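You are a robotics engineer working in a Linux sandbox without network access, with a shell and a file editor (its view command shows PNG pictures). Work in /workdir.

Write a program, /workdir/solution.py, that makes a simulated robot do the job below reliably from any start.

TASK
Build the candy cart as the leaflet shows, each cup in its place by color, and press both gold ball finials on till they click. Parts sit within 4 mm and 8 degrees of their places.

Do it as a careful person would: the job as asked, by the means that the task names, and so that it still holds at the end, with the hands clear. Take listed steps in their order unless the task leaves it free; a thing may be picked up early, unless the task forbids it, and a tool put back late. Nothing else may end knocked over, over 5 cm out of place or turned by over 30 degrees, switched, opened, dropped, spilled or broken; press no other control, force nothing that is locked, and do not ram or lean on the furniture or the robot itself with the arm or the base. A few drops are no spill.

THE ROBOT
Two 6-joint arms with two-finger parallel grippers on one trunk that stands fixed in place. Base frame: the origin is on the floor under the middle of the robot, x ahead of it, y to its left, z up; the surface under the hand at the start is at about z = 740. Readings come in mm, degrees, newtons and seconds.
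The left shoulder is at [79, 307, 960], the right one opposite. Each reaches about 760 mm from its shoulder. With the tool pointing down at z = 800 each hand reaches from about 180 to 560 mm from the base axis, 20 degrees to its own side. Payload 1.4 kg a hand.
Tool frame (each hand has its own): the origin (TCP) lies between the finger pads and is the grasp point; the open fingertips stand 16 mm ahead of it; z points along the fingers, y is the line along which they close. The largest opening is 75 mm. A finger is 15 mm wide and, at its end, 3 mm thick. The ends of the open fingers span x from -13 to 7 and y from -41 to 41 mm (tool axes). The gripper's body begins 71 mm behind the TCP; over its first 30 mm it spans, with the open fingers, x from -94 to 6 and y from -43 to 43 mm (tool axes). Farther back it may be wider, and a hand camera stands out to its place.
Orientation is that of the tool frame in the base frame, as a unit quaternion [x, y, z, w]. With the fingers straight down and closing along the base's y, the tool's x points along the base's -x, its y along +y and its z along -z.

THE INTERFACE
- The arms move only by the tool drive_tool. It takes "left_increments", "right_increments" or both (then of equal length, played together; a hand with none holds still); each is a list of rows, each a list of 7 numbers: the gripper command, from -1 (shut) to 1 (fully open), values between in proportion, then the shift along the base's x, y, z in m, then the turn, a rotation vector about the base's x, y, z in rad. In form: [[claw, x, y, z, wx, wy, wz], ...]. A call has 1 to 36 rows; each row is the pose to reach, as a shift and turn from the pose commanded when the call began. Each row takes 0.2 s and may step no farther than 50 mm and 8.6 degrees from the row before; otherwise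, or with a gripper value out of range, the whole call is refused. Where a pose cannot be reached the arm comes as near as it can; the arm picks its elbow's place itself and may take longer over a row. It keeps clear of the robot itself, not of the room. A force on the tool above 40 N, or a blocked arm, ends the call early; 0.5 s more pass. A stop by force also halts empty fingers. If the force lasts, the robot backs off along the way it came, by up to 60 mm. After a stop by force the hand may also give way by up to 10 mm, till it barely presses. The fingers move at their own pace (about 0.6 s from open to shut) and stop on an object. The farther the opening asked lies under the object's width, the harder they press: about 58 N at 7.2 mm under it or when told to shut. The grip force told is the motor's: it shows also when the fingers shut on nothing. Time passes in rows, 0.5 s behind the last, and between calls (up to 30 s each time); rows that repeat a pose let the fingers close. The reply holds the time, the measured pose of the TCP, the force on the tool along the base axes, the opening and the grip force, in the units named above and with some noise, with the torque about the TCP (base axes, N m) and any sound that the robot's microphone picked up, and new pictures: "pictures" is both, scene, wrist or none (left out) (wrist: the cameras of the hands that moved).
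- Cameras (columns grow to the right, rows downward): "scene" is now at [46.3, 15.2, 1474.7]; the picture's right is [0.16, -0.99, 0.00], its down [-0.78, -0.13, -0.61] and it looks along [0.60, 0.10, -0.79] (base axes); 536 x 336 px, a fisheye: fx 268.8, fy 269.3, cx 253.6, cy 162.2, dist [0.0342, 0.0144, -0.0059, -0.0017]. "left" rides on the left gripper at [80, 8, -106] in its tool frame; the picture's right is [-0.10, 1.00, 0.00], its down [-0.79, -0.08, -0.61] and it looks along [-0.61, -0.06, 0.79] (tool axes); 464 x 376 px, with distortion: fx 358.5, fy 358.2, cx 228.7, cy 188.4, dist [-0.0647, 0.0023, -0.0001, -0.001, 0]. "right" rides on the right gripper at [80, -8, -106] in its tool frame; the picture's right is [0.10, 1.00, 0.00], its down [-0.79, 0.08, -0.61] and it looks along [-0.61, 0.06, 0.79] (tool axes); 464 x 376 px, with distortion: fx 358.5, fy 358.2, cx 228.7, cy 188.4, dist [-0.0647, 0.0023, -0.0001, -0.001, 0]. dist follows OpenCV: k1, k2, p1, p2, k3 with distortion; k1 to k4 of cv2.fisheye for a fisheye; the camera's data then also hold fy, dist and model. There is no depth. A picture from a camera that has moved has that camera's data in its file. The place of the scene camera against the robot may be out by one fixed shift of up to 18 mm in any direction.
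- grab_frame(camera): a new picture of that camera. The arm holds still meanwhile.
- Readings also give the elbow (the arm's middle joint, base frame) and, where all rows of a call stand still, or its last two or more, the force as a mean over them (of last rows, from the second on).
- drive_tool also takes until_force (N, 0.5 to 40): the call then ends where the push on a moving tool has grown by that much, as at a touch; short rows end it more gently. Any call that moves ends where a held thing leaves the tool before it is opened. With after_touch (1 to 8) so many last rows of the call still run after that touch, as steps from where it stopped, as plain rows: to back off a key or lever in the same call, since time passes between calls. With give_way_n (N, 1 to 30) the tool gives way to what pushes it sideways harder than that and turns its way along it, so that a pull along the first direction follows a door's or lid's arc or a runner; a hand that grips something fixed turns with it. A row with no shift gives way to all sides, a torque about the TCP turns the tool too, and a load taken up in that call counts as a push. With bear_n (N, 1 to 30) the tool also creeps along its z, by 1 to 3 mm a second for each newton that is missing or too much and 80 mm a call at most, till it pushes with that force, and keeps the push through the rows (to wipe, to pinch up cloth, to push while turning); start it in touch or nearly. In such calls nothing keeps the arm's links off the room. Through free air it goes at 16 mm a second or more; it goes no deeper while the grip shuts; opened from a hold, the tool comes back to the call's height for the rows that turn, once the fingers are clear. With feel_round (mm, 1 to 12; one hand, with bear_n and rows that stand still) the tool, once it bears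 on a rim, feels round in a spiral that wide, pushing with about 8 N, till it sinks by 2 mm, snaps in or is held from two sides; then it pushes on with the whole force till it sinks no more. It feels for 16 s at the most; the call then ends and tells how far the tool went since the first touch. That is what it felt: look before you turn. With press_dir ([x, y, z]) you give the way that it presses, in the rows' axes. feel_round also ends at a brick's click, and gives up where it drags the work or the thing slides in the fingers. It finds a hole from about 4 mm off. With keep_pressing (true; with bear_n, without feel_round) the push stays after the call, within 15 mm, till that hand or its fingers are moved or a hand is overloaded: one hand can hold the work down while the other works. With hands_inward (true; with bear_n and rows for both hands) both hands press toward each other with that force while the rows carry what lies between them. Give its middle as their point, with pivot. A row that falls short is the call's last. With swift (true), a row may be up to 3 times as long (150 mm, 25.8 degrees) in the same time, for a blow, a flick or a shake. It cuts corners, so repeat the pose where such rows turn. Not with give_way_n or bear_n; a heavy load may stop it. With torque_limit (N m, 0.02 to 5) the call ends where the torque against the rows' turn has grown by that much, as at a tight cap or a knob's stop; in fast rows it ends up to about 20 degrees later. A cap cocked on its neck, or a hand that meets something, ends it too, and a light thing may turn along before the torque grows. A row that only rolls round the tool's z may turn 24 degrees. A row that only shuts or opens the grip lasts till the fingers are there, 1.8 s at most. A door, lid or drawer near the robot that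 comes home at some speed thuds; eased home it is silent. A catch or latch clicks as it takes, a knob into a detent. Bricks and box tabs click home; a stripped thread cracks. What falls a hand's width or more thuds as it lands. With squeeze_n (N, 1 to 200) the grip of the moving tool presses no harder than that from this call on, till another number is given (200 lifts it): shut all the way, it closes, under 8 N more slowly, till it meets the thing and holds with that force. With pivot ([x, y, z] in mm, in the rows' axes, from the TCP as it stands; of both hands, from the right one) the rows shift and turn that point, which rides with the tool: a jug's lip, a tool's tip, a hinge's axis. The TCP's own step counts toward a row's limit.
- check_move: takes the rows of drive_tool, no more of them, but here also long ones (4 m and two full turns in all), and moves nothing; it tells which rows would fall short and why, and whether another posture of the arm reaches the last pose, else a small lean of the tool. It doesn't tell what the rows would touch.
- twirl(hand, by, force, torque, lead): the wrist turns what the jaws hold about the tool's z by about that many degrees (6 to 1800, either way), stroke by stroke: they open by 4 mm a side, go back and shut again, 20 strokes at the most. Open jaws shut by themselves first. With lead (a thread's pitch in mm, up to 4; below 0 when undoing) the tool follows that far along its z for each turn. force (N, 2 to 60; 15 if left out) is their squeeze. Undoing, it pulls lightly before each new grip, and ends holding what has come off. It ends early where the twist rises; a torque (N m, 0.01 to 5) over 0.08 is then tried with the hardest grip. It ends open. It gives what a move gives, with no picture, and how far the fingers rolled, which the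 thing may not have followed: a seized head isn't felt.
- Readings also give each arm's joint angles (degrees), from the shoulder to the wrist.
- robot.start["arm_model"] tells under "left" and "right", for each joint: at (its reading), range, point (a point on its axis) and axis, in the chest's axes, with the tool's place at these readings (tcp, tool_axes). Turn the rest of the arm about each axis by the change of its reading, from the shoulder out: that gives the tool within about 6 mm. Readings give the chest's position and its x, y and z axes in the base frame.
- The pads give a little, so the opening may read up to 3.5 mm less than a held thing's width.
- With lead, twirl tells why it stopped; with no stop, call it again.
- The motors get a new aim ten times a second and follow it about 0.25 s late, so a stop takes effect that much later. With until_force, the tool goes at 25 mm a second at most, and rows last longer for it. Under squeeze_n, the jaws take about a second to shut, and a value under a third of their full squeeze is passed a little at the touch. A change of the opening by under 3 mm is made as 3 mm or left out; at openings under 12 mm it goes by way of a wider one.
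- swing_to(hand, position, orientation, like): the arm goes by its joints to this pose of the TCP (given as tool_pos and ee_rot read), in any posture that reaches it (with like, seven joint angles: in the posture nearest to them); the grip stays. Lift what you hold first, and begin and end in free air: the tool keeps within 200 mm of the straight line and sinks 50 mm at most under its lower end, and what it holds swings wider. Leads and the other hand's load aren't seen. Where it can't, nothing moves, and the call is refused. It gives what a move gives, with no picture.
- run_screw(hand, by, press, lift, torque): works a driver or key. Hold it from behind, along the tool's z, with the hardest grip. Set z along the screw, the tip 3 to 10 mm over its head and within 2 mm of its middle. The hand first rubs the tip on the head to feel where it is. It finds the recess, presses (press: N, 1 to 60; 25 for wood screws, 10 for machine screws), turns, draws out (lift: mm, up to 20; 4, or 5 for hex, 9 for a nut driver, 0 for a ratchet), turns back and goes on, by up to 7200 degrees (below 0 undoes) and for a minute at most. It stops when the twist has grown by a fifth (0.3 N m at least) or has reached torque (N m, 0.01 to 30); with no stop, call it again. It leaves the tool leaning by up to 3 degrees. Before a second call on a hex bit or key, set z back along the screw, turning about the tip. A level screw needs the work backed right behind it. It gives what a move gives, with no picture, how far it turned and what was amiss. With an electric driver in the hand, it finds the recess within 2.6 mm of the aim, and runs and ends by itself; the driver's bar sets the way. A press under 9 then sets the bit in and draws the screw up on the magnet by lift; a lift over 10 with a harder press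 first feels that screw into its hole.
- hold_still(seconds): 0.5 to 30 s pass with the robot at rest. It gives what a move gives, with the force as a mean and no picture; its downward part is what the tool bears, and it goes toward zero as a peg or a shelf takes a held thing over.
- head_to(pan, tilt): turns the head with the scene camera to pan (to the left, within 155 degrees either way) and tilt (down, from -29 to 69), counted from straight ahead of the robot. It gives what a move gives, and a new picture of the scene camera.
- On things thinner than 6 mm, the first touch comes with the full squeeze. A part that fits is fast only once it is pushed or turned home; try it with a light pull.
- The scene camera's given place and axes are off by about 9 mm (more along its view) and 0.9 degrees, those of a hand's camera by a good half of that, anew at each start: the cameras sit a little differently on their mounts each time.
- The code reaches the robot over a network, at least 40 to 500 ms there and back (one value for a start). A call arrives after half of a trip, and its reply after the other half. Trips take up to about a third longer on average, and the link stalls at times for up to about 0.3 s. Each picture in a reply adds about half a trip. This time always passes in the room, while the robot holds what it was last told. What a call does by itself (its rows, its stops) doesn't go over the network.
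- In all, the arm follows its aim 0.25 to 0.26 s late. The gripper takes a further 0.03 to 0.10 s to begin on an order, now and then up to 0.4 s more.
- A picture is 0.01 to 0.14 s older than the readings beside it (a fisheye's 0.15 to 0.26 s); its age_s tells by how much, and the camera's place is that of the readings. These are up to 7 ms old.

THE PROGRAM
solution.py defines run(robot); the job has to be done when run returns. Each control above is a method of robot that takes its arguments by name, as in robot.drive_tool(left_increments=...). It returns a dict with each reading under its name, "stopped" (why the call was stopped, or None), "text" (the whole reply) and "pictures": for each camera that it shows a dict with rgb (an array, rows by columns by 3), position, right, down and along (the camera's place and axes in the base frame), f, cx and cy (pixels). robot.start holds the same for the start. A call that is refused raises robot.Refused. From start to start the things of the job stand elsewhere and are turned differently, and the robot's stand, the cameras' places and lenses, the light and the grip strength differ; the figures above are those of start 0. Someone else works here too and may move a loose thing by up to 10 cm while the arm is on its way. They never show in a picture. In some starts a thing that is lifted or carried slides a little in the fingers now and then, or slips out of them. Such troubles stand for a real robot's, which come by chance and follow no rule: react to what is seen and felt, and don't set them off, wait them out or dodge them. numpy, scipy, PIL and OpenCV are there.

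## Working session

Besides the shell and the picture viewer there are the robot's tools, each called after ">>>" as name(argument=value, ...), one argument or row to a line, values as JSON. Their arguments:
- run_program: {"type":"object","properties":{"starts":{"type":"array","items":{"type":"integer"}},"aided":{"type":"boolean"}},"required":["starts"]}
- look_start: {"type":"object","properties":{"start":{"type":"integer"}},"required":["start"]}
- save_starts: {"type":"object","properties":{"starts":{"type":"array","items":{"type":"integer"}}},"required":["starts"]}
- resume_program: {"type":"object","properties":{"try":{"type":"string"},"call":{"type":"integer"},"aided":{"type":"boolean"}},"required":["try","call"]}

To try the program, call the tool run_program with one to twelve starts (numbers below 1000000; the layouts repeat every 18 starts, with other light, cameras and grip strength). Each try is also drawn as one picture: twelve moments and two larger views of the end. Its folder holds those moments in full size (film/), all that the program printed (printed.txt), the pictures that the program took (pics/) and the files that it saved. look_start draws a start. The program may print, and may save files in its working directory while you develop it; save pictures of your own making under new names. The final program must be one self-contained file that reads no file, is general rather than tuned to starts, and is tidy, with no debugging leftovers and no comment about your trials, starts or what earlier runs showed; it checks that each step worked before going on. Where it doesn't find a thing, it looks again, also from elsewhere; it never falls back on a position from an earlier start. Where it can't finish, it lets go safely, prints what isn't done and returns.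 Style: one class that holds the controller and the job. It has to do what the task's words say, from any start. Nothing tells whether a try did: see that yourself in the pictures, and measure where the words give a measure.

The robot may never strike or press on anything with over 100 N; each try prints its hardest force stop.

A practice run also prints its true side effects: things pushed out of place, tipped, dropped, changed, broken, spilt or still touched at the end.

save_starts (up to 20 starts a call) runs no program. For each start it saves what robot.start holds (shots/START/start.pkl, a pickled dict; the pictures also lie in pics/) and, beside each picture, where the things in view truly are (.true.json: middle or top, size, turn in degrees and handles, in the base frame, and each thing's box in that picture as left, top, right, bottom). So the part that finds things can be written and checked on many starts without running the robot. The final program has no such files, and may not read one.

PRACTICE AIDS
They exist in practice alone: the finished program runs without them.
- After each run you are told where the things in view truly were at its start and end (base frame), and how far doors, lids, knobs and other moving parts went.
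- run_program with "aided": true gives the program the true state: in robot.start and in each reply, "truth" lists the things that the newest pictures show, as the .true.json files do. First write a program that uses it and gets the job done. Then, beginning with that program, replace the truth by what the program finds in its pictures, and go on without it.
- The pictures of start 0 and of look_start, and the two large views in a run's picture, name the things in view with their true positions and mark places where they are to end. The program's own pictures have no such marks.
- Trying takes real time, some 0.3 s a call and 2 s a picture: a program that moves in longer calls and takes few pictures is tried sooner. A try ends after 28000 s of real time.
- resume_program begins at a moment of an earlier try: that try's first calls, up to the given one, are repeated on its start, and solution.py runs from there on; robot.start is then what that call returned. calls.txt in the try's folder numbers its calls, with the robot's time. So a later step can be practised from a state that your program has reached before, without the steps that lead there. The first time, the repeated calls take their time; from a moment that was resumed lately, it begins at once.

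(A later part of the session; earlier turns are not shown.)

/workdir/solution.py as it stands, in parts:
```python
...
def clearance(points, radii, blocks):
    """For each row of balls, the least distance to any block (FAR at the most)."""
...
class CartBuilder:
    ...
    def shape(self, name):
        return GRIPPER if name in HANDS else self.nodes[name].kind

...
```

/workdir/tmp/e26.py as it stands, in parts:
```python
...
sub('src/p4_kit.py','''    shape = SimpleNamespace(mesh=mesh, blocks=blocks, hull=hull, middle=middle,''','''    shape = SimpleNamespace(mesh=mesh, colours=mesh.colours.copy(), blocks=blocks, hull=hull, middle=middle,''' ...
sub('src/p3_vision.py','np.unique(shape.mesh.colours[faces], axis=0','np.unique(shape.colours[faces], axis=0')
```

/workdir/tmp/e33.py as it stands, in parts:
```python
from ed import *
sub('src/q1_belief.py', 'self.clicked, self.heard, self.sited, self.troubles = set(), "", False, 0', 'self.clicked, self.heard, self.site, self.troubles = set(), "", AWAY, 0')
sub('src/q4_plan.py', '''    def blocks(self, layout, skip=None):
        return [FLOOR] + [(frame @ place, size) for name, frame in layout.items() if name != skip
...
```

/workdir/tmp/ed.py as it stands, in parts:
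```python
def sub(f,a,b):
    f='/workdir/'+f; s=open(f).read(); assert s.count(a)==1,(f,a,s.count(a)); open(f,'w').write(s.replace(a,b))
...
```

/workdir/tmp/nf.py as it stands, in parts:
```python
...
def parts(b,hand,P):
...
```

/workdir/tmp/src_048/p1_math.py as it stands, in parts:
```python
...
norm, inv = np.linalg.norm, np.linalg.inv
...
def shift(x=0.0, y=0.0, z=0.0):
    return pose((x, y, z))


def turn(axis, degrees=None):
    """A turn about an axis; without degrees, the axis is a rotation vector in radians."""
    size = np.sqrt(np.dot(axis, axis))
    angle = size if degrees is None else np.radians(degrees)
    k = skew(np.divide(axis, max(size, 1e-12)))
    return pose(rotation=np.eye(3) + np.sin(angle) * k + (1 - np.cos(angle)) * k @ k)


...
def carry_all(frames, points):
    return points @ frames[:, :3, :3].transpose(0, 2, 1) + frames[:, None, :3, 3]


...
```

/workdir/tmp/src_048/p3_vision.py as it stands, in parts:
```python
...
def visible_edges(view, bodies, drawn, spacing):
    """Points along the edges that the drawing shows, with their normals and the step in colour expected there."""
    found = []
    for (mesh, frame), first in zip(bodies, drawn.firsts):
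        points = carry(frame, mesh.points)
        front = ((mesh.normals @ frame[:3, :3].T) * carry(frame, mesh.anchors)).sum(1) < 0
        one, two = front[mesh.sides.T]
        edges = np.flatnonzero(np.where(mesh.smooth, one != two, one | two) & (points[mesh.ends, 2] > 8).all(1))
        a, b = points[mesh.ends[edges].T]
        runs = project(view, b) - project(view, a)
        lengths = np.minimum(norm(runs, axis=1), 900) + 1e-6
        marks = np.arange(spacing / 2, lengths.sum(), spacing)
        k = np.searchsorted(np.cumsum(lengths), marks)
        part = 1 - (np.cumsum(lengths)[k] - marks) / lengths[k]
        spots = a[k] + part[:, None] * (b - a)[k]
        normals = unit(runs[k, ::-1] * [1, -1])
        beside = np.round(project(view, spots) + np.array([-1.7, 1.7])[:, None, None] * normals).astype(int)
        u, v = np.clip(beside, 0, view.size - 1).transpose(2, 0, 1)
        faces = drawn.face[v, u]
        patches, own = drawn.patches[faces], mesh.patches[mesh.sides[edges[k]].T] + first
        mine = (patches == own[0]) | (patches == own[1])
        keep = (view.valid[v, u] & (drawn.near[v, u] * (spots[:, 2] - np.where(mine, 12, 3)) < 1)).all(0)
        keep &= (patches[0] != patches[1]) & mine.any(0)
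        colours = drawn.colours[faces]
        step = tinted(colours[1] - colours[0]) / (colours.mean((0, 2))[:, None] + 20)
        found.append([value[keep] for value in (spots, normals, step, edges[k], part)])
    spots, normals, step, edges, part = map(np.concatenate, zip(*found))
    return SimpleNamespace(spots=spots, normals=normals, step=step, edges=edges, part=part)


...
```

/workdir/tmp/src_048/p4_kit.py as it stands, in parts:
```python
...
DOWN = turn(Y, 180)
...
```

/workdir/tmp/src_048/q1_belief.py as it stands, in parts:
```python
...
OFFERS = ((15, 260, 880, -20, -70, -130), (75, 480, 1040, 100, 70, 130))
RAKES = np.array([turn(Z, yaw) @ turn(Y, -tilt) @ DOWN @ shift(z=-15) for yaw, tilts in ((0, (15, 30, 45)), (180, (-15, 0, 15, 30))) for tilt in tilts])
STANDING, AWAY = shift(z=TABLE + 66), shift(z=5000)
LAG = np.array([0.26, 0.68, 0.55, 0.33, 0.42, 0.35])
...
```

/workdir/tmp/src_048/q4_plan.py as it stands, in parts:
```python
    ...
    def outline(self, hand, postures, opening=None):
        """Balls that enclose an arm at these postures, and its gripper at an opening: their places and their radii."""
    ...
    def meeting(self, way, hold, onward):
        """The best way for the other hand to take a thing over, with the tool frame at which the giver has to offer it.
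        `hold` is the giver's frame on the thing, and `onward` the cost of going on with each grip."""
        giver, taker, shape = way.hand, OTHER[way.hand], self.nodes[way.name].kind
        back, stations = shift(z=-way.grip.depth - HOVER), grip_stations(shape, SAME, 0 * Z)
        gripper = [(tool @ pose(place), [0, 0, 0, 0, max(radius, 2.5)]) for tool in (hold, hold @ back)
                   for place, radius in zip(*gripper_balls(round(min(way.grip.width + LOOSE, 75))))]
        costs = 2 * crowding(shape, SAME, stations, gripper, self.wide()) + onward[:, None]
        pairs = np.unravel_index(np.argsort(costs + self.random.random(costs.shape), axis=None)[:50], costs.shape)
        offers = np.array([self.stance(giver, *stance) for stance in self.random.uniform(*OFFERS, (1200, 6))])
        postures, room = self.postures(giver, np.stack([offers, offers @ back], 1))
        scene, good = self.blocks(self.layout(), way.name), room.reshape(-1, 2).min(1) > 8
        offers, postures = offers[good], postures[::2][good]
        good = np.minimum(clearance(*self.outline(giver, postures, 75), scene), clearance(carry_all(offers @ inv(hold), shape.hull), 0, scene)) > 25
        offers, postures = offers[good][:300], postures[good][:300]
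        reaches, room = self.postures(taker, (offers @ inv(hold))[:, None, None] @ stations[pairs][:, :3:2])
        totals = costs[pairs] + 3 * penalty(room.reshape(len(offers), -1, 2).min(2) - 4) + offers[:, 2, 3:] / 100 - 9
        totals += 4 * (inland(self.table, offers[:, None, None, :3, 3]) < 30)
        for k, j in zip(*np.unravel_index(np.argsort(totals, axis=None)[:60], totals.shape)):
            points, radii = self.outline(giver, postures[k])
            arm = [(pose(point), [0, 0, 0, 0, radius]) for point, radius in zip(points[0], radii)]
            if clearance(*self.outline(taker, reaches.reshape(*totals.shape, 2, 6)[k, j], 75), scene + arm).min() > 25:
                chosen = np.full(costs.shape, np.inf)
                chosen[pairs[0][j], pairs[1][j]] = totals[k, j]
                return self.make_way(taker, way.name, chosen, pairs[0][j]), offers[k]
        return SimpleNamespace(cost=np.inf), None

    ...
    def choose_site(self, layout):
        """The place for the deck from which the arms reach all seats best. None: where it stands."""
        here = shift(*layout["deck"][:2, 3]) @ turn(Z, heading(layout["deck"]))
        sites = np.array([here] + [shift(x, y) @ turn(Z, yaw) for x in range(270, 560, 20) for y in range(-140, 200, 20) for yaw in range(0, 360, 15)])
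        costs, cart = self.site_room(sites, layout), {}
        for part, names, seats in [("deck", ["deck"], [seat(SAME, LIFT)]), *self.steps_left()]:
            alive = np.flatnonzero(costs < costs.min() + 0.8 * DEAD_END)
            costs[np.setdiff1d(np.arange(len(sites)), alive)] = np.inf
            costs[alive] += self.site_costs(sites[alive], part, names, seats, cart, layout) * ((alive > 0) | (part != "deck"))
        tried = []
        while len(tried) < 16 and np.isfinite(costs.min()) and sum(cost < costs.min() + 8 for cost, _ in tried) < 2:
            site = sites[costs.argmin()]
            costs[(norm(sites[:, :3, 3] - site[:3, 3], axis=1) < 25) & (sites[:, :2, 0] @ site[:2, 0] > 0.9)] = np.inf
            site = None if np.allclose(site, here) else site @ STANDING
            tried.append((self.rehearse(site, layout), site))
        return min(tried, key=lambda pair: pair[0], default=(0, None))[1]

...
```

```bash
cd /workdir/tmp; cat > e34.py <<'EOF'
from ed import *
sub('src/p3_vision.py','''        found.append([value[keep] for value in (spots, normals, step, edges[k], part)])
    spots, normals, step, edges, part = map(np.concatenate, zip(*found))
    return SimpleNamespace(spots=spots, normals=normals, step=step, edges=edges, part=part)''','''        found.append([value[keep] for value in (spots, normals, step)])
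    spots, normals, step = map(np.concatenate, zip(*found))
    return SimpleNamespace(spots=spots, normals=normals, step=step)''')
sub('src/q1_belief.py','''RAKES = np.array([turn(Z, yaw) @ turn(Y, -tilt) @ DOWN @ shift(z=-15) for yaw, tilts in ((0, (15, 30, 45)), (180, (-15, 0, 15, 30))) for tilt in tilts])''',
'''RAKES = np.array([turn(Z, yaw) @ turn(Y, -tilt) @ DOWN @ shift(z=-15)
                  for yaw, tilts in ((0, (15, 30, 45)), (180, (-15, 0, 15, 30))) for tilt in tilts])''')
sub('src/q4_plan.py','''        good = np.minimum(clearance(*self.outline(giver, postures, 75), scene), clearance(carry_all(offers @ inv(hold), shape.hull), 0, scene)) > 25
''','''        good = clearance(*self.outline(giver, postures, 75), scene) > 25
        good &= clearance(carry_all(offers @ inv(hold), shape.hull), 0, scene) > 25
''')
sub('src/q4_plan.py','''        sites = np.array([here] + [shift(x, y) @ turn(Z, yaw) for x in range(270, 560, 20) for y in range(-140, 200, 20) for yaw in range(0, 360, 15)])
''','''        grid = itertools.product(range(270, 560, 20), range(-140, 200, 20), range(0, 360, 15))
        sites = np.array([here] + [shift(x, y) @ turn(Z, yaw) for x, y, yaw in grid])
''')
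s=open('/workdir/src/p1_math.py').read()
open('/workdir/src/p1_math.py','w').write('''"""Builds the candy cart with two arms.

The hand cameras' pictures are matched with models of the parts. The deck is stood where both arms reach its seats,
the parts are fitted in the leaflet's order, and each step is checked by sight, by the fingers' opening or by its click.
"""
'''+s)
EOF
python3 e34.py; python3 build.py; python3 tidy.py; grep -n "\.edges\b\|\.part\b" ../solution.py; cat ../src/p4_kit.py
```

```text
2280 lines
unused ['__init__']
attrs never read []
classes ['CartBuilder']
long []
io ['.load(hand)', '.load(hand):']
comments ['# A face is (outlines, colour): the first outline runs anticlockwise, the others are holes', "# A body is (mesh, frame), with the frame given in the camera's axes.", 'cup.mesh.patches[-1] = cup.mesh.patches[-2]  # the candy has no sharp edge against the wal', 'cup.mesh.colours[1:33] *= 2  # the wall stands out from what lies in the shade of the hand']
# ---------------------------------------------------------------- the kit

TABLE = 740.0
WOOD, BURNT, DOWEL, GOLD = (205, 177, 126), (64, 53, 42), (210, 150, 95), (200, 163, 65)
WHITE, PINK, MDF, TAB, DARK = (225, 218, 200), (205, 125, 140), (148, 130, 102), (100, 80, 62), (60, 60, 58)
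ROSE, SNOW = (222, 140, 168), (222, 217, 210)
SAME = np.eye(4)
FACING_Y = turn(X, 90)
ACROSS = turn(Z, 90)
FACING_X = ACROSS @ FACING_Y
DOWN = turn(Y, 180)
HALF_TURNS = np.array([SAME, turn(Z, 180)])
YAWS = np.array([turn(Z, angle) for angle in range(0, 360, 15)])
SPINS = np.array([turn(Y, angle) @ flip for angle in range(0, 360, 15) for flip in HALF_TURNS])


def block(length, width, low, high, x=0.0, y=0.0, corner=0.0, frame=SAME):
    """A box with rounded upright edges that stands for part of a thing when clearances are checked."""
    return frame @ shift(x, y, (low + high) / 2), [length / 2 - corner, width / 2 - corner, (high - low) / 2, corner, 0]


def drum(radius, low, high, x=0.0, y=0.0, frame=SAME):
    return block(2 * radius, 2 * radius, low, high, x, y, radius, frame)


def pinches(point, width, tilts=range(-30, 56, 10), frame=SAME, cost=0.0, pad=8.0, sink=0.0):
    """Grips that close along y with the pads on a point; a tilt above zero lowers the camera's side."""
    return [SimpleNamespace(frame=frame @ pose(point) @ turn(Y, -tilt) @ DOWN @ shift(z=-pad), width=width,
                            cost=cost + abs(tilt - 10) / 100, sink=sink) for tilt in tilts]


def all_round(points, width, step=30):
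    """Makeshift grips on these points from all sides."""
    return [grip for point in points for grip in pinches(point, width, range(-180, 180, step), cost=6)]


def nips(x, y, depth, width, angle=0):
    """Fingertip grips on the edges of a plate that lies flat. They sink till the tips touch, `depth` under its middle."""
    return [grip for yaw in (angle, angle + 180)
            for grip in pinches((0, 0, 0), width, (-15, 0, 15, 30), FACING_Y @ shift(x, y, -depth) @ turn(Z, yaw), 10, 18, 2.5)]


def kind(faces, blocks, grips=(), turns=HALF_TURNS, rests=(SAME,), spares=(),
         squeeze=200, rough=0.1, flat=1, tips=180, needs=0.3, swivels=30, settles=1.5):
    """A kind of thing: `turns` leave it unchanged, `rests` are the ways in which it may lie on the table, its shape is
    known to within `rough`, and it `needs` that share of its edges in a picture to count as seen. By so many degrees it may
    be tipped (`tips`), it `swivels` between the pads, and it `settles` when it is let go.
    It has a twin, `awkward`, that may also be held by the spare grips."""
    mesh = solid(faces)
    a, b = mesh.points[mesh.ends.T]
    along = np.vstack([a + part * (b - a) for part in np.linspace(0, 1, 9)])
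    cell = max(4.0, np.ptp(along, axis=0).max() / 14)
    hull = along[np.unique(np.round(along / [cell, cell, cell / 2]), axis=0, return_index=True)[1]]
    middle = (along.min(0) + along.max(0)) / 2
    for grip in [*grips, *spares]:
        x, y, z = carry(inv(grip.frame), along).T
        grip.depth = 15 - z[(x < 8) & (x > -25) & (np.abs(y) < grip.width / 2 + 8)].min(initial=13)
    shape = SimpleNamespace(mesh=mesh, colours=mesh.colours.copy(), blocks=blocks, hull=hull, middle=middle,
                            radius=norm(along - middle, axis=1).max(), grips=grips, turns=turns, squeeze=squeeze, rough=rough,
                            flat=flat, tips=tips, needs=needs, swivels=swivels, settles=settles,
                            shows=1 - np.abs(unit(turn_vector(turns[2]))) if len(turns) > 2 else 1,
                            rests=[shift(z=TABLE - carry(rest, along)[:, 2].min()) @ rest for rest in rests])
    shape.awkward = copy.copy(shape)
    shape.awkward.grips, shape.awkward.swivels = [*grips, *spares], 30
    return shape


def wobble(shape, mm, degrees):
    """The doubt of a thing that may have shifted, and turned about its middle."""
    return adjoint(pose(shape.middle)) @ spread(mm, degrees) @ adjoint(pose(shape.middle)).T


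def plate(outline, thickness, colour, rim=None, holes=(), frame=FACING_Y):
    return placed(frame, prism(outline, -thickness / 2, thickness / 2, colour, rim, holes))


def tab(width, depth, thickness, x=0.0):
    return plate(mirrored([(width / 2 - 1.3, -depth), (width / 2, 1.3 - depth), (width / 2, -0.05)]) + [x, 0], thickness, TAB)


def make_deck():
    recesses = [ring(18.6, x) for x in (-54, 0, 54)]
    slots = [oblong(20.2, 6, x, y) for x in (-48, 48) for y in (-39, 39)] + [oblong(6, 28.3, x) for x in (-95, 95)]
    faces = prism(oblong(214.3, 96.3, corner=4.8), -11.8, 0, WOOD, BURNT, recesses + slots)
    faces += [([at_height(recess, -5.7)], WOOD) for recess in recesses]
    faces += prism(oblong(13.6, 96, 30), -29.4, -11.9, WOOD)
    axle = shift(30, 0, -19.3) @ FACING_Y
    faces += placed(axle, lathe([(0, -82.2), (4.9, -82.2), (5.9, -81.2), (5.9, -48), (5.9, 48), (5.9, 81.2), (4.9, 82.2), (0, 82.2)], DOWEL))
    blocks = [block(214, 96, -12, -9), drum(6, -82, 82, frame=axle), block(14, 96, -30, -12, 30)]
    leg = [(-44, -66), (-32, -66), (-24, -32), (24, -32), (32, -66), (44, -66), (40, -11.8), (-40, -11.8)]
    hook = [(-153, 0), (-130, -8), (-107.2, -12), (-107.2, 0), (-128, 4.1), (-130, 22.2), (-133, 22.2), (-135.5, 17.2),
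            (-135.5, 7.1), (-146.5, 7.1), (-146.5, 17.2), (-149, 22.2), (-152.2, 22.2)]
    for side in (-1, 1):
        faces += plate(leg, 6, WOOD, BURNT, frame=shift(87 * side) @ FACING_X)
        faces += plate(hook, 6, WOOD, BURNT, frame=shift(y=33 * side) @ FACING_Y)
        faces.append(([at_height(ring(2.45, 30, 73 * side, 16), -13.3)], (40, 25, 15)))
        blocks += [block(6, 88, -66, -12, 87 * side), block(25, 6, -8, 22, -140.5, 33 * side), block(22, 6, -12, 3, -118, 33 * side),
                   block(214, 29, -9, 0, 0, 33.5 * side), block(34, 38, -9, 0, 90 * side)]
    grips = [grip for x in (-27, 27) for yaw in (-90, 90) for grip in pinches((0, 0, 3.2), 17, range(0, 51, 10), shift(x) @ turn(Z, yaw))]
    return kind(faces, blocks, grips, SAME[None], tips=12, needs=0.38)


def make_wheel():
    windows = [np.vstack([ring(36.9, count=6, start=a + 3.5, end=a + 41.5), ring(13.1, count=2, start=a + 35, end=a + 10)])
               for a in range(0, 360, 45)]
    hub = lathe([(6.2, -7.6), (6.6, -8), (11, -8), (11, 8), (6.6, 8), (6.2, 7.6), (6.2, -7.6)], WHITE)
    faces = plate(ring(45, count=64), 5.9, PINK, BURNT, windows + [ring(9)]) + placed(FACING_Y, hub)
    spares = nips(0, 0, -3, 22) + pinches((0, 0, 37), 6, (-45, -12, 12, 45), cost=1)
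    wheel = kind(faces, [drum(45, -3, 3, frame=FACING_Y), drum(11, -8, 8, frame=FACING_Y)],
                 pinches((0, 0, 37), 6, (-25, 0, 25)), SPINS, [FACING_Y], spares, settles=(1.5, 13, 1.5))
    wheel.awkward.turns = SPINS[np.arange(len(SPINS)) % 6 < 2]
    return wheel


def make_pin():
    faces = lathe([(0, 0), (2.25, 0), (2.25, 10.8), (2.8, 10.85), (6.3, 14.1), (6.3, 25.2), (5.5, 27.5), (4.1, 29), (0, 29)], GOLD, 20)
    grips = pinches((1, 0, 20.5), 12.7) + pinches((1, 0, 24), 12.7, (-15, -10, -5, 0, 5), cost=0.5)
    grips += pinches((0, 0, 19.5), 12.7, (-90, -55, -48, 55, 65, 90, 105), cost=1, pad=12)
    spares = all_round([(0, 0, 20)], 12.7, 20) + nips(0, 14.5, 6.3, 29)
    return kind(faces, [drum(2.3, 0, 12), drum(6.4, 13, 29)], grips, YAWS, [SAME, FACING_Y, DOWN], spares, swivels=1.2)


def make_handle():
    knob = lathe([(4.8, 37.5), (5.8, 37.5), (9, 40.5), (9, 48.5), (6, 51.5), (0, 51.5)], GOLD, 20)
    faces = placed(FACING_Y, knob + placed(DOWN, knob) + lathe([(4.75, -37.5), (4.75, 37.5)], DOWEL, 20))
    blocks = [drum(r, low, high, frame=FACING_Y) for r, low, high in ((4.8, -38, 38), (9, 38, 51.5), (9, -51.5, -38))]
    spares = [grip for x in (-20, 20) for grip in pinches((x, 0, 1), 9.6, frame=ACROSS, cost=4)]
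    return kind(faces, blocks, pinches((0, 0, 1), 9.6, frame=ACROSS), SPINS, spares=spares)


def make_cup(colour, candy):
    faces = lathe([(0, 0), (16.6, 0), (21.7, 34), (20, 29)], colour, 32) + lathe([(19.98, 29), (0, 29)], candy, 32)
    cup = kind(faces, [drum(19, 0, 17), drum(22, 17, 35)], pinches((0, 0, 27), 44), YAWS, squeeze=9, rough=0.5, flat=0, tips=15,
               spares=all_round([(0, 0, 8)], 37.5, 20) + all_round([(0, 0, 25)], 43, 20), settles=(6, 6, 1.5))
    cup.mesh.patches[-1] = cup.mesh.patches[-2]  # the candy has no sharp edge against the wall
    cup.mesh.colours[1:33] *= 2  # the wall stands out from what lies in the shade of the hand
    return cup


def make_rail():
    scallops = [ring(7, 14 * k, 17.3, 9, 0, 180)[:9 if k == -5 else 8] for k in range(5, -6, -1)]
    holes = [ring(2.2, 14 * k, 15.1, 12) for k in range(-5, 6)]
    faces = plate(np.vstack([[(-77, 0), (77, 0)], *scallops]), 5.9, WHITE, BURNT, holes)
    faces += tab(20, 10.8, 5.6, -48) + tab(20, 10.8, 5.6, 48)
    grips = [grip for x in (-21, -7, 7, 21) for grip in pinches((x, 0, 13), 6, cost=abs(x) / 50)]
    spares = [grip for x in (-70, -21, 21, 70) for grip in nips(x, 12.1, 3, 24.3) + all_round([(0.9 * x, 0, 11)], 6)]
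    return kind(faces, [block(154, 6, 0, 24), block(116, 6, -11, 0)], grips, rests=[FACING_Y], spares=spares)


def make_upright():
    widths = (22, 22, 21.6, 19.4, 16.4, 13.9, 13, 14, 16.5, 19.5, 21.6, 22, 22)
    star = np.where(np.arange(10)[:, None] % 2, 3.9, 8) * ring(1, count=10, start=90, end=414) + [0, 92]
    faces = plate(mirrored(np.c_[widths, np.linspace(0, 112.1, 13)]), 6, WHITE, BURNT, [star]) + tab(28, 10.6, 5.7)
    faces += lathe([(2.85, 112.15), (2.85, 127.7), (2.1, 128.5), (0, 128.5)], DOWEL, 16)
    blocks = [block(44, 6, -11, 35), block(32, 6, 35, 77), block(44, 6, 77, 112), drum(3, 112, 129)]
    grips = pinches((0, 0, 74), 6) + pinches((0, 0, 100), 6, cost=0.2) + pinches((0, 0, 104), 44, frame=ACROSS, cost=0.2)
    spares = nips(0, 8, 3, 44, 90) + nips(0, 56, 3, 27, 90) + nips(0, 104, 3, 44, 90) + all_round([(0, 0, z) for z in (14, 56, 100)], 6)
    return kind(faces, blocks, grips, rests=[FACING_Y], spares=spares)


def make_canopy():
    faces = prism(oblong(234, 100), 0, 5.7, SNOW, BURNT, [ring(3.4, x, 0, 16) for x in (-95, 95)])[2:]
    for k in range(-6, 7):
        colour, holes = SNOW if k % 2 else ROSE, [ring(3.4, 19 * k, 0, 16)[::-1]] * (abs(k) == 5)
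        faces += [([at_height(outline[::way], z) for outline in [oblong(18, 100, 18 * k)] + holes], colour) for way, z in ((1, 5.7), (-1, 0))]
        flap = np.vstack([ring(8.98, 18 * k, -8.3, 7, 180, 360), [(18 * k + 8.98, -0.03), (18 * k - 8.98, -0.03)]])
        for y in (-49, 49):
            faces += plate(flap, 2, colour, frame=shift(y=y) @ FACING_Y)
    faces += prism(oblong(64, 22, corner=3), 5.75, 21.8, SNOW, None, [oblong(22.5, 4.6)])
    faces.append(([at_height(oblong(22.55, 4.65), 20.8)], (90, 90, 85)))
    blocks = [block(234, 100, 0, 6), block(64, 22, 6, 22), block(234, 2, -17, 0, 0, -49), block(234, 2, -17, 0, 0, 49)]
    grips = [grip for x in (-16, -8, 0, 8) for grip in pinches((x, 0, 16.5), 22, range(-20, 51, 10), cost=abs(x) / 10)]
    grips += pinches((0, 0, 16), 64, range(-20, 51, 10), ACROSS, 0.5)
    spares = [grip for x in (-18, 18) for y in (-49, 49) for grip in pinches((x, y, -9), 2, range(140, 221, 20), cost=10)]
    return kind(faces, blocks, grips, spares=spares, needs=0.45)


def make_ball():
    faces = lathe([(3.2, 8), (3.2, 0), (7.25, 0), (9.2, 2), (10.5, 4.5), (11.2, 7.5), (11.45, 11), (11.05, 14.5), (9.85, 17.5),
                   (7.7, 20), (4.3, 22), (0, 22)], GOLD)
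    return kind(faces, [drum(11.5, 5, 16), drum(9, 0, 22)], pinches((0, 0, 11), 23, [*range(-30, 51, 10), 45]), YAWS,
                spares=all_round([(0, 0, 11)], 23, 15), flat=0)


def make_board():
    outline = mirrored([(15.8, 0), (16.5, 1.7), (21.2, 2.3), (25.2, 5.5), (27.4, 9.1), (27.9, 12.5), (26.9, 17.2), (25.4, 23),
                        (26.6, 26.9), (30, 29.8), (26.7, 32.5), (25.5, 36.5), (26.6, 41.5), (27.9, 46.9), (27.2, 51.6),
                        (24.5, 55), (20.9, 57.3), (16.5, 57.7), (11.8, 56.4), (7.7, 55.3), (3.8, 55.8), (0, 59.7)])
    return kind(plate(outline, 4, DARK, TAB) + tab(22, 9.5, 3.8), [block(58, 4, 0, 59), block(22, 4, -10, 0)],
                pinches((0, 0, 30), 4, range(-40, 61, 10)), rests=[FACING_Y],
                spares=nips(0, 12.5, 2, 55.8, 90) + nips(0, 47, 2, 55.8, 90) + all_round([(-14, 0, 14), (14, 0, 14), (0, 0, 44)], 4))


def make_cradle():
    faces = prism(oblong(28, 66), 0, 1, MDF)
    for y in (-29, 29):
        faces += plate(mirrored([(11, 1.05), (11, 20), (5.8, 20), (5.8, 16.3)]), 7.4, MDF, frame=shift(y=y) @ FACING_Y)
    return kind(faces, [block(28, 68, 0, 2), block(22, 8, 0, 20, 0, -29), block(22, 8, 0, 20, 0, 29)], rough=1.5)


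def make_stand():
    holes = [ring(2.7, -60.5, 0, 12), ring(2.7, -105, 0, 12), oblong(22.5, 4.6)]
    return kind(prism(oblong(172, 44.5, -42.6, 0, 3), -18, 0, MDF, BURNT, holes), [block(172, 45, -18, 0, -42.6)], turns=SAME[None], rough=0.5)


def make_rack():
    return kind(prism(oblong(249, 210, 104.5, 0, 3), -18, 0, MDF, BURNT), [block(249, 210, -18, 0, 104.5)], turns=SAME[None], rough=0.5)


def make_leaflet():
    sheet = turn(Y, 30) @ shift(z=153.5) @ FACING_X
    return kind(plate(oblong(429, 307), 1, (280, 275, 260), frame=sheet), [block(435, 312, -3, 60, frame=sheet), block(100, 435, 0, 190, 150)],
                turns=SAME[None], rough=6)


def make_beam():
    """The beam on which the arms are mounted, with the mast of the head."""
    faces = [face for y in range(-385, 386, 110) for face in prism(oblong(110, 109.9, 108, y), 795, 861, DARK)]
    return kind(faces, [block(300, 880, 790, 862, 14), drum(32, 862, 1500, -40)])


KINDS = {"deck": make_deck(), "wheel": make_wheel(), "pin": make_pin(), "handle": make_handle(),
         "teal": make_cup((50, 125, 117), (180, 182, 174)), "orange": make_cup((190, 113, 44), (165, 140, 55)),
         "purple": make_cup((105, 72, 135), (165, 115, 133)), "rail": make_rail(), "upright": make_upright(),
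         "canopy": make_canopy(), "ball": make_ball(), "board": make_board(), "cradle": make_cradle(),
         "stand": make_stand(), "rack": make_rack(), "leaflet": make_leaflet(), "beam": make_beam()}


def seat(frame, depth, way=Z, base="deck", span=20, play=0.4, length=X):
    """Where a part belongs on its base. It goes in against `way`, for `depth` mm; it has to be lined up
    to within `play`, as far as `span` from its middle along its `length`."""
    return SimpleNamespace(frame=frame, depth=depth, way=way, base=base, out=way * (depth + 10), span=span, play=play, length=length)


LEAFLET = {"wheel": [seat(shift(30, 57 * side, -19.3), 33, side * Y, play=0.7) for side in (-1, 1)],
           "pin": [seat(shift(30, 73 * side, -25.4), 11.3) for side in (-1, 1)],
           "handle": [seat(shift(-141, 0, 11.9), 15, span=35, play=0.7, length=Y)],
           **{cup: [seat(shift(x, 0, -5.7), 6, play=0.7)] for cup, x in (("teal", -54), ("orange", 0), ("purple", 54))},
           "rail": [seat(shift(y=39 * side), 11, span=55) for side in (-1, 1)],
           "upright": [seat(shift(95 * side) @ ACROSS, 11) for side in (-1, 1)],
           "canopy": [seat(shift(z=112.1), 16.4, span=95, play=0.6)],
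           "ball": [seat(shift(95 * side, 0, 5.7), 11, base="canopy") for side in (-1, 1)],
           "board": [seat(shift(z=21.8), 10, base="canopy")]}
PIN_HOLES = [seat(shift(x, 0, -11), 11, base="stand") for x in (-60.5, -105)]
NAMES = {part: [part] if len(seats) == 1 else [part + " 1", part + " 2"] for part, seats in LEAFLET.items()}
SWAY = {"rail": spread(0.15, (0.8, 0.1, 0.15)), "upright": spread(0.15, (0.8, 0.1, 0.3)), "canopy": spread((1.3, 0.4, 0.2), (0.3, 0.1, 0.2))}
ROOM = {"pin": (0, 0, 8), "ball": (0, 0, 14), "teal": (0, 0, 24), "orange": (0, 0, 24), "purple": (0, 0, 24), "handle": (9, 50, 2)}
PACKED = {**{f"wheel {k + 1}": ("rack", shift(0, y, 33) @ ACROSS) for k, y in enumerate((-52, 52))},
          **{f"rail {k + 1}": ("rack", shift(x) @ ACROSS) for k, x in enumerate((60, 120))},
          **{f"upright {k + 1}": ("rack", shift(185, y) @ ACROSS) for k, y in enumerate((-45, 45))},
          "board": ("stand", SAME), "handle": ("cradle", shift(z=21))}


def finger_sections(opening):
    """Cross-sections of one finger in the tool's axes, from its root to its tip."""
    sizes = ((-59.5, -66, 8.2, 4, 24.4), (-47.6, -58.9, 5.8, 3, 22.6), (-21.4, -38.2, 6.2, 1.5, 11.3),
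             (-8.7, -26.3, 5.2, 0.6, 7.4), (14.1, -6.8, 6.3, 0.1, 2.8), (15.3, -5.1, 1.3, 0.15, 1.2))
    return np.array([[(back, inner, z), (front, inner, z), (front, outer, z), (back, 0.6 * outer + 0.4 * inner, z)]
                     for z, back, front, inner, outer in sizes]) + [0, opening / 2, 0]


def make_finger(side):
    sections, faces = (finger_sections(0) * [1, side, 1])[:, ::side], []
    for a, b in zip(sections, sections[1:]):
        for k in range(4):
            faces += [([np.array([a[k - 1], a[k], b[k]])], DARK), ([np.array([a[k - 1], b[k], b[k - 1]])], DARK)]
    mesh = solid(faces + [([sections[0][::-1]], DARK), ([sections[-1]], DARK)])
    mesh.smooth[:], mesh.patches[:] = True, 0
    return mesh


FINGERS = {side: make_finger(side) for side in (-1, 1)}
GRIPPER = SimpleNamespace(middle=np.array([0, 0, -15.0]), hull=at_height(oblong(20, 75), 0), radius=50, rough=0.5, needs=0.7)
SLIDER = (8, 0, -53)
```

```bash
cd /workdir; cat src/q3_look.py; cat tmp/dry.py | head -40
```

```text
    # ------------------------------------------------------------ looking

    def snap(self, camera):
        view = make_view(self.robot.grab_frame(camera=camera)["pictures"][camera])
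        view.camera = (camera, "camera")
        if camera in HANDS:
            self.track(camera, view.frame @ inv(self.arms[camera].camera))
            view.valid[int(project(view, carry(self.where(camera, view.camera), SLIDER))[1]):] = False
        elif view.camera not in self.nodes or gap(view.frame, self.where(view.camera))[1] > 5:
            self.add(view.camera, None, view.frame, spread(9, 0.8))
        view.postures = {hand: arm.posture for hand, arm in self.arms.items()}
        return view

    def recall(self, views):
        """Goes through earlier pictures, with the arms as they stood for each."""
        now = {hand: arm.posture for hand, arm in self.arms.items()}
        for view in [*views, None]:
            for hand, posture in (view.postures if view else now).items():
                self.track(hand, chain(self.arms[hand].mounts, posture)[0, 6])
            if view:
                yield view

    def family(self, name):
        """A thing and all things that go with it."""
        return [name] + [member for other in self.things() if self.nodes[other].parent == name for member in self.family(other)]

    def bodies(self, names, reference):
        bodies = []
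        for name in names:
            frame = self.where(name, reference)
            if name in HANDS:
                bodies += [(FINGERS[side], frame @ shift(y=side * self.arms[name].width / 2)) for side in FINGERS]
            else:
                bodies.append((self.nodes[name].kind.mesh, frame))
        return bodies

    def shape(self, name):
        return GRIPPER if name in HANDS else self.nodes[name].kind

    def in_view(self, view, name):
        shape = self.shape(name)
        centre = carry(self.where(name, view.camera), shape.middle)
        return (np.abs(centre[:2]) < centre[2] * view.size / (2 * view.f) + 1.3 * shape.radius).all()

    def scenery(self, view, skip=()):
        """A drawing of what the picture should show, without the skipped things. The arms only hide what is behind them."""
        names = [name for name in (*self.things(), *HANDS) if name not in skip and self.in_view(view, name)]
        drawn = render(view, self.bodies(names, view.camera))
        drawn.names = [name for name in names for _ in range(2 if name in HANDS else 1)]
        for hand in HANDS:
            for point, radius in self.balls(hand):
                point = carry(inv(self.where(view.camera)), point)
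                if radius and point[2] > radius + 15:
                    disc = np.zeros(view.valid.shape, np.uint8)
                    cv2.circle(disc, project(view, point).astype(int).tolist(), int(view.f * radius / point[2]), 1, -1)
                    np.maximum(drawn.near, disc / np.float32(point[2] - radius / 2), out=drawn.near)
        return drawn

    def match(self, view, name, slack=0.0):
        """Fits a thing to a picture. `slack` is doubt to be added for the try."""
        shape, guess = self.shape(name), self.where(name, view.camera)
        centre = carry(guess, shape.middle)
        ray, pixel = guess[:3, :3].T @ unit(centre), norm(centre) / view.f
        size = min(shape.radius, 120) / pixel
        noise = spread(np.hypot(shape.rough, 0.25 * pixel), np.degrees((0.3 + shape.rough / pixel / 2) / size))
        breadth = min(1.5 * norm(np.cross(shape.hull - shape.middle, ray)) / np.sqrt(len(shape.hull)), 120) / pixel
        same_sight = 3 if self.nodes[name].parent == view.camera[0] else 1
        noise[:3, :3] += np.outer(ray, ray) * (same_sight * np.hypot(0.5, shape.rough / pixel / 2) * norm(centre) / breadth) ** 2
        cov = self.doubt(name, view.camera) + noise + slack
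        search = min(2.5 * np.sqrt(np.trace(cov[:3, :3]) - ray @ cov[:3, :3] @ ray) / pixel, 60)
        twists = [cov[:, 3:] @ axis / np.sqrt(axis @ cov[3:, 3:] @ axis) for axis in (ray, guess[0, :3])]
        names = self.family(name) if search > 8 and name not in HANDS else [name]
        parts, behind = self.bodies(names, name), self.scenery(view, names)
        starts = [guess] + [moved(guess, k * twist) for twist in twists if norm(twist[3:]) * size > 4 for k in (-1.2, 1.2)]
        result = max((fit(view, parts, guess, cov, behind, search * (search > 2.5), start) for start in starts), key=merit)
        if search > 8 and result.count:
            result = fit(view, parts, guess, cov, behind, 3, result.frame)
        result.noise, result.needed = noise, max(shape.needs, np.interp(search, (8, 30), (0.3, 0.42)))
        return result

    def observe(self, view, name, slack=None):
        """Takes in where a picture shows a thing. True: it was found; False: it is missing; None: the picture can't tell.
        With `slack` it is also sought so much farther off, if it is missing or in a hand."""
        result = self.match(view, name)
        if result.count < 20:
            return None
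        missing, held = merit(result) < result.needed, self.nodes[name].parent in HANDS
        if slack is not None and (missing or held):
            wide = self.match(view, name, slack)
            off = step_between(self.where(name, view.camera), wide.frame)
            slid = (merit(wide) - merit(result) - 0.04) * wide.count > 8 and off @ inv(self.doubt(name, view.camera) + wide.noise) @ off > 20
            if wide.count >= 20 and merit(wide) > wide.needed and (slid or not held):
                self.loosen(name, slack)
                result, missing = wide, False
        if not missing:
            self.correct(name, view.camera, result.frame, result.noise, result.cov)
        return not missing

    def shown(self, view):
        """The things that the picture should show, the largest first."""
        drawn = self.scenery(view)
        owners = np.searchsorted(drawn.firsts, drawn.face[drawn.face > 0], "right") - 1
        areas = np.bincount(owners, minlength=len(drawn.names))
        return [drawn.names[k] for k in np.argsort(-areas) if areas[k] > 60 and drawn.names[k] not in (*HANDS, "beam")]

    def take_in(self, view, skip=()):
        """Takes in all that a picture shows, and notes what it lacks."""
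        for name in self.shown(view):
            if name not in skip:
                self.tally(name, self.observe(view, name))
        return view

    def tally(self, name, seen):
        if seen is not None:
            (self.doubted.discard if seen else self.doubted.add)(name)
        return seen

    def rate(self, name, views):
        """The share of a thing's edges that pictures show where it is thought to be, and its fit to each picture."""
        fits = [(self.match(view, name), view) for view in self.recall(views) if self.in_view(view, name)]
        return sum(merit(result) * result.count for result, _ in fits) / (sum(result.count for result, _ in fits) + 3), fits

    def find(self, name, views, area=WORKPLACE, needed=0.38, fallen=False):
        """Searches pictures for a thing that lies on the table, or that has fallen and may lie anyhow.
        If no new place fits better than the old, that one is kept."""
        node, cov, names = self.nodes[name], self.cov.copy(), self.family(name)
        shape = node.kind
        sights = [make_sight(view, self.where(view.camera), self.scenery(view, names)) for view in self.recall(views)]
        places = [(score, frame, False) for score, frame in tumble(sights, shape, area, self.table, self.random)] if fallen else []
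        for rest in shape.rests:
            upright = [turned for turned in rest @ shape.turns @ inv(rest) if turned[2, 2] > 0.999]
            bodies = [(mesh, rest @ frame) for mesh, frame in self.bodies(names, name)]
            period = 360 / len(upright) if len(upright) < 3 else 1
            places += [(score, frame @ rest, True) for score, frame in sweep(sights, bodies, shape.radius, period, area)]
        before, tried = self.rate(name, views)[0], []
        for score, frame, level in places:
            if score > max(0.15 if level else 0.04, 0.55 * max(other[0] for other in places if other[2] == level)):
                self.lay(name, frame, level=level)
                edges, fits = self.rate(name, views)
                usual = level and (fallen or frame[2, :3] @ shape.rests[0][2, :3] > 0.99)
                tried.append((edges - (0 if usual else 0.06 if fallen else 0.15), fits, score, frame, level))
        edges, fits, _, frame, level = max(tried, key=lambda place: place[0] + place[2] / 2 * (not fallen), default=[0] * 5)
        if edges < max(needed, before + 0.05):
            self.nodes[name], self.cov = node, cov
            return before > 0.35
        self.lay(name, frame, 30, 20, level)
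        self.seats.pop(name, None)
        fits.sort(key=lambda pair: -pair[0].count * (merit(pair[0]) - 0.3))
        for view in self.recall(view for _, view in fits):
            if view is fits[0][1]:
                self.correct(name, view.camera, fits[0][0].frame, fits[0][0].noise, fits[0][0].cov)
            else:
                self.observe(view, name)
        return True

    def flat_doubt(self, frame, mm, degrees):
        """The doubt of a thing at a frame that may have slid and turned on a level top."""
        level = adjoint(pose(rotation=frame[:3, :3].T))
        return level @ spread((mm, mm, 0.1), (0.05, 0.05, degrees)) @ level.T

    def lay(self, name, frame, mm=4, degrees=4, level=True):
        """Takes a thing to lie loose at about this frame: level on the table, or anyhow."""
        shape = KINDS[name.split()[0]]
        self.add(name, None, frame, self.flat_doubt(frame, mm, degrees) if level else wobble(shape, 0.7 * mm, 1.5 * degrees), shape)

    def look(self, camera, *names):
        """Takes a picture in, the named things first. Returns what it tells of each of these."""
        self.latest = self.snap(camera)
        seen = [self.tally(name, self.observe(self.latest, name, self.leeway(name))) for name in names]
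        self.take_in(self.latest, [*names, *self.lost])
        return seen

    def leeway(self, name):
        """How far a thing may have slid unnoticed: in the fingers, on the table, or in its seat."""
        parent = self.nodes[name].parent
        if parent in HANDS:
            change = adjoint(self.where(parent, name))
            return change @ spread((4, 0.3, 4), (2, 8, 2)) @ change.T
        return spread(3, 4) if parent else self.flat_doubt(self.where(name), 8, 4)

    def recheck(self):
        """Searches for the loose things that the last pictures lacked. Tells whether one of them was found elsewhere."""
        names = [name for name in self.layout() if name in self.doubted and self.nodes[name].kind.grips and not self.nodes[name].parent]
        views, before = [self.latest, self.snap("scene")] if names else [], self.layout()
        for name in names:
            edges, fits = self.rate(name, views)
            if edges < self.nodes[name].kind.needs + 0.05 and sum(result.count for result, _ in fits) > 40:
                self.find(name, views, around(self.where(name)), 0.48)
        self.doubted.clear()
        return any(gap(frame, self.where(name))[0] > 10 for name, frame in before.items() if name in names)

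    def stance(self, hand, swing, reach, height, tilt, lean=0, roll=0):
        """A tool frame, given from the arm's foot and mirrored for the right arm."""
        side = 1 if hand == "left" else -1
        return (shift(*self.arms[hand].foot[:2]) @ turn(Z, -side * swing) @ shift(reach, 0, height)
                @ turn(X, side * lean) @ turn(Y, -tilt) @ DOWN @ turn(Z, side * roll))

    def park(self, hand):
        self.go(hand, self.stance(hand, *PARK))

    def scan(self):
        """Pictures of the whole table from both hands. Each search that fails shifts the viewpoints."""
        views = []
        for hand in HANDS:
            self.set_fingers(hand, 75)
            for stance in SURVEY[hand]:
                with contextlib.suppress(RuntimeError):
                    self.go(hand, self.stance(hand, *stance + self.random.normal(0, (5, 15, 0, 4, 3, 10)) * min(self.troubles, 1)))
                    views.append(self.snap(hand))
                    self.observe(views[-1], hand)
            self.park(hand)
        return views

    def survey(self):
        """Looks over the table with all three cameras, and finds the kit."""
        for hand in HANDS:
            self.park(hand)
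        self.note(self.robot.head_to(pan=0, tilt=55))
        views = [self.snap("scene")] + self.scan()
        for name in LARGE + SMALL:
            self.lay(name, AWAY)
        for name, (holder, frame) in PACKED.items():
            self.add(name, holder, frame, spread(0.7, (1, 13 if "wheel" in name else 0.5, 0.5)), KINDS[name.split()[0]])
        for name in LARGE:
            self.find(name, views[:1])
        for view in self.recall(views[1:]):
            self.take_in(view)
        self.lost = {name: None for name in LARGE[1:] + SMALL if not self.find(name, views)}
        self.table = table_outline(make_sight(views[0], self.where(views[0].camera), self.scenery(views[0])))
        self.doubted.clear()

    def circle(self, point):
        """Pictures of a point from up to three sides."""
        views, taken = [], []
        for hand in sorted(HANDS, key=lambda hand: abs(self.arms[hand].foot[1] - point[1])):
            self.set_fingers(hand, 75)
            for _, azimuth, tool in self.viewpoints(hand, point, (260, 310), (50, 65)):
                if len(views) < 3 and all(abs(wrap(azimuth - other)) > 50 for other in taken):
                    taken.append(azimuth)
                    with contextlib.suppress(RuntimeError):
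                        self.go(hand, tool)
                        views.append(self.take_in(self.snap(hand), self.lost))
            self.park(hand)
        return views

    def search(self, name):
        """Looks for a thing that isn't where it was thought to be: near there first, then all over the table."""
        last, needed = self.lost[name], 0.52 if self.nodes[name].parent else 0.38
        for hand in HANDS:
            self.park(hand)
        if "deck" not in self.lost and self.look("scene", "deck") == [False]:
            self.recheck()
        views = [self.take_in(self.snap("scene"), self.lost)]
        if last is not None:
            views += self.circle(np.r_[last[:2, 3], TABLE + 30])
        if last is None or not (self.find_held(name, views) or self.find(name, views, around(last), needed, True)):
            views += [self.take_in(view, self.lost) for view in self.recall(self.scan())]
            self.expect(self.find(name, views, WORKPLACE, needed, True) or self.nodes[name].parent, f"the {name} is nowhere to be seen")
        for place in LEAFLET.get(name.split()[0], ()):
            if np.less(np.abs(self.offset(name, place)), (place.depth, 5, 10)).all():
                self.hand_to(name, place.base)
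        del self.lost[name]

    def find_held(self, name, views):
        """Looks for a part in the empty holders and seats that take its kind."""
        part, node, cov = name.split()[0], self.nodes[name], self.cov.copy()
        places = [(place.base, place.frame) for place in LEAFLET.get(part, ())]
        for base, frame in places + [PACKED[other] for other in NAMES.get(part, ()) if other in PACKED]:
            if all(gap(frame, self.where(other, base))[0] > 15 for other in NAMES[part] if other != name):
                self.add(name, base, frame, spread(2, (3, 13 if part == "wheel" else 3, 3)), node.kind)
                if self.rate(name, views)[0] > 0.48 and any([self.observe(view, name) for view in self.recall(views)]):
                    return True
        self.nodes[name], self.cov = node, cov
        return False

"""dry run on the mock with the surveyed belief, no pictures"""
import sys,pickle,os,time,numpy as np
from mock import Mock
S={}; exec(compile(open('/workdir/solution.py').read(),'/workdir/solution.py','exec'),S); globals().update(S)
D=f'/tmp/dry'; os.makedirs(D,exist_ok=True); os.chdir(D)
class Dry(Dev):
    def save(s,t): pass
    def expect(s,c,t):
        if not c and not hasattr(s,'saved'): s.saved=1; Dev.save(s,f'/tmp/trouble{K}')
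        if not c and s.troubles>2: raise Stop
        super().expect(c,t)
    def look(s,c,*n): return [True]*len(n)
    def shown(s,v): return []
    latest=None
    def survey(s):
        nodes,s.cov,s.table=pickle.load(open(f'/workdir/tmp/w{K}.pkl','rb')); s.nodes=nodes
        for n,x in s.nodes.items(): x.kind=KINDS[n.split()[0]] if x.kind else None
        s.note(s.robot.r.reply())
        for h in HANDS: s.arms[h].lag=s.arms[h].lag*0; s.park(h)
    def holds(s,way): return True
    def advance(s,way,place,out): return super().advance(way,place,max(out,0))
    def press(s,way,place): s.advance(way,place,0); s.robot.log('!! soft',way.hand[0],softness(s.mounts(way.hand),s.arms[way.hand].posture)); s.clicked.add(way.name); return True
    def note(s,r):
        for h in HANDS:
            if r[h+'_width']<1: r[h+'_width']=s.ways[h].grip.width if h in s.ways else 6
        return super().note(r)
S['Dev']=Dry; S['CFG']={}
for K in sys.argv[1:]:
    os.makedirs(f"{D}/{K}",exist_ok=True); os.chdir(f"{D}/{K}"); open("dbg.txt","w").close(); m=Mock(S,pickle.load(open(f'/workdir/shots/{K}/start.pkl','rb'))); run(m); t=open('dbg.txt').read()
    print(K,m.calls,m.rows,' '.join(l.split('put ')[1].split(' x')[0].replace(' deck','').replace(' canopy','').replace(' ','') for l in t.splitlines() if '** put' in l),[l for l in t.splitlines() if '!!' in l][:5],t[-500:] if 'Error' in t else t.splitlines()[-1],flush=True)
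```

```bash
cd /workdir; cp solution.py tmp/final_049.py; md5sum solution.py; tail -5 solution.py
```

```text
731f4c54124025582dc8677ba7a331c3  solution.py
        print("Not fitted: " + ", ".join(left) if left else "The cart is built.")


def run(robot):
    CartBuilder(robot).build()
```

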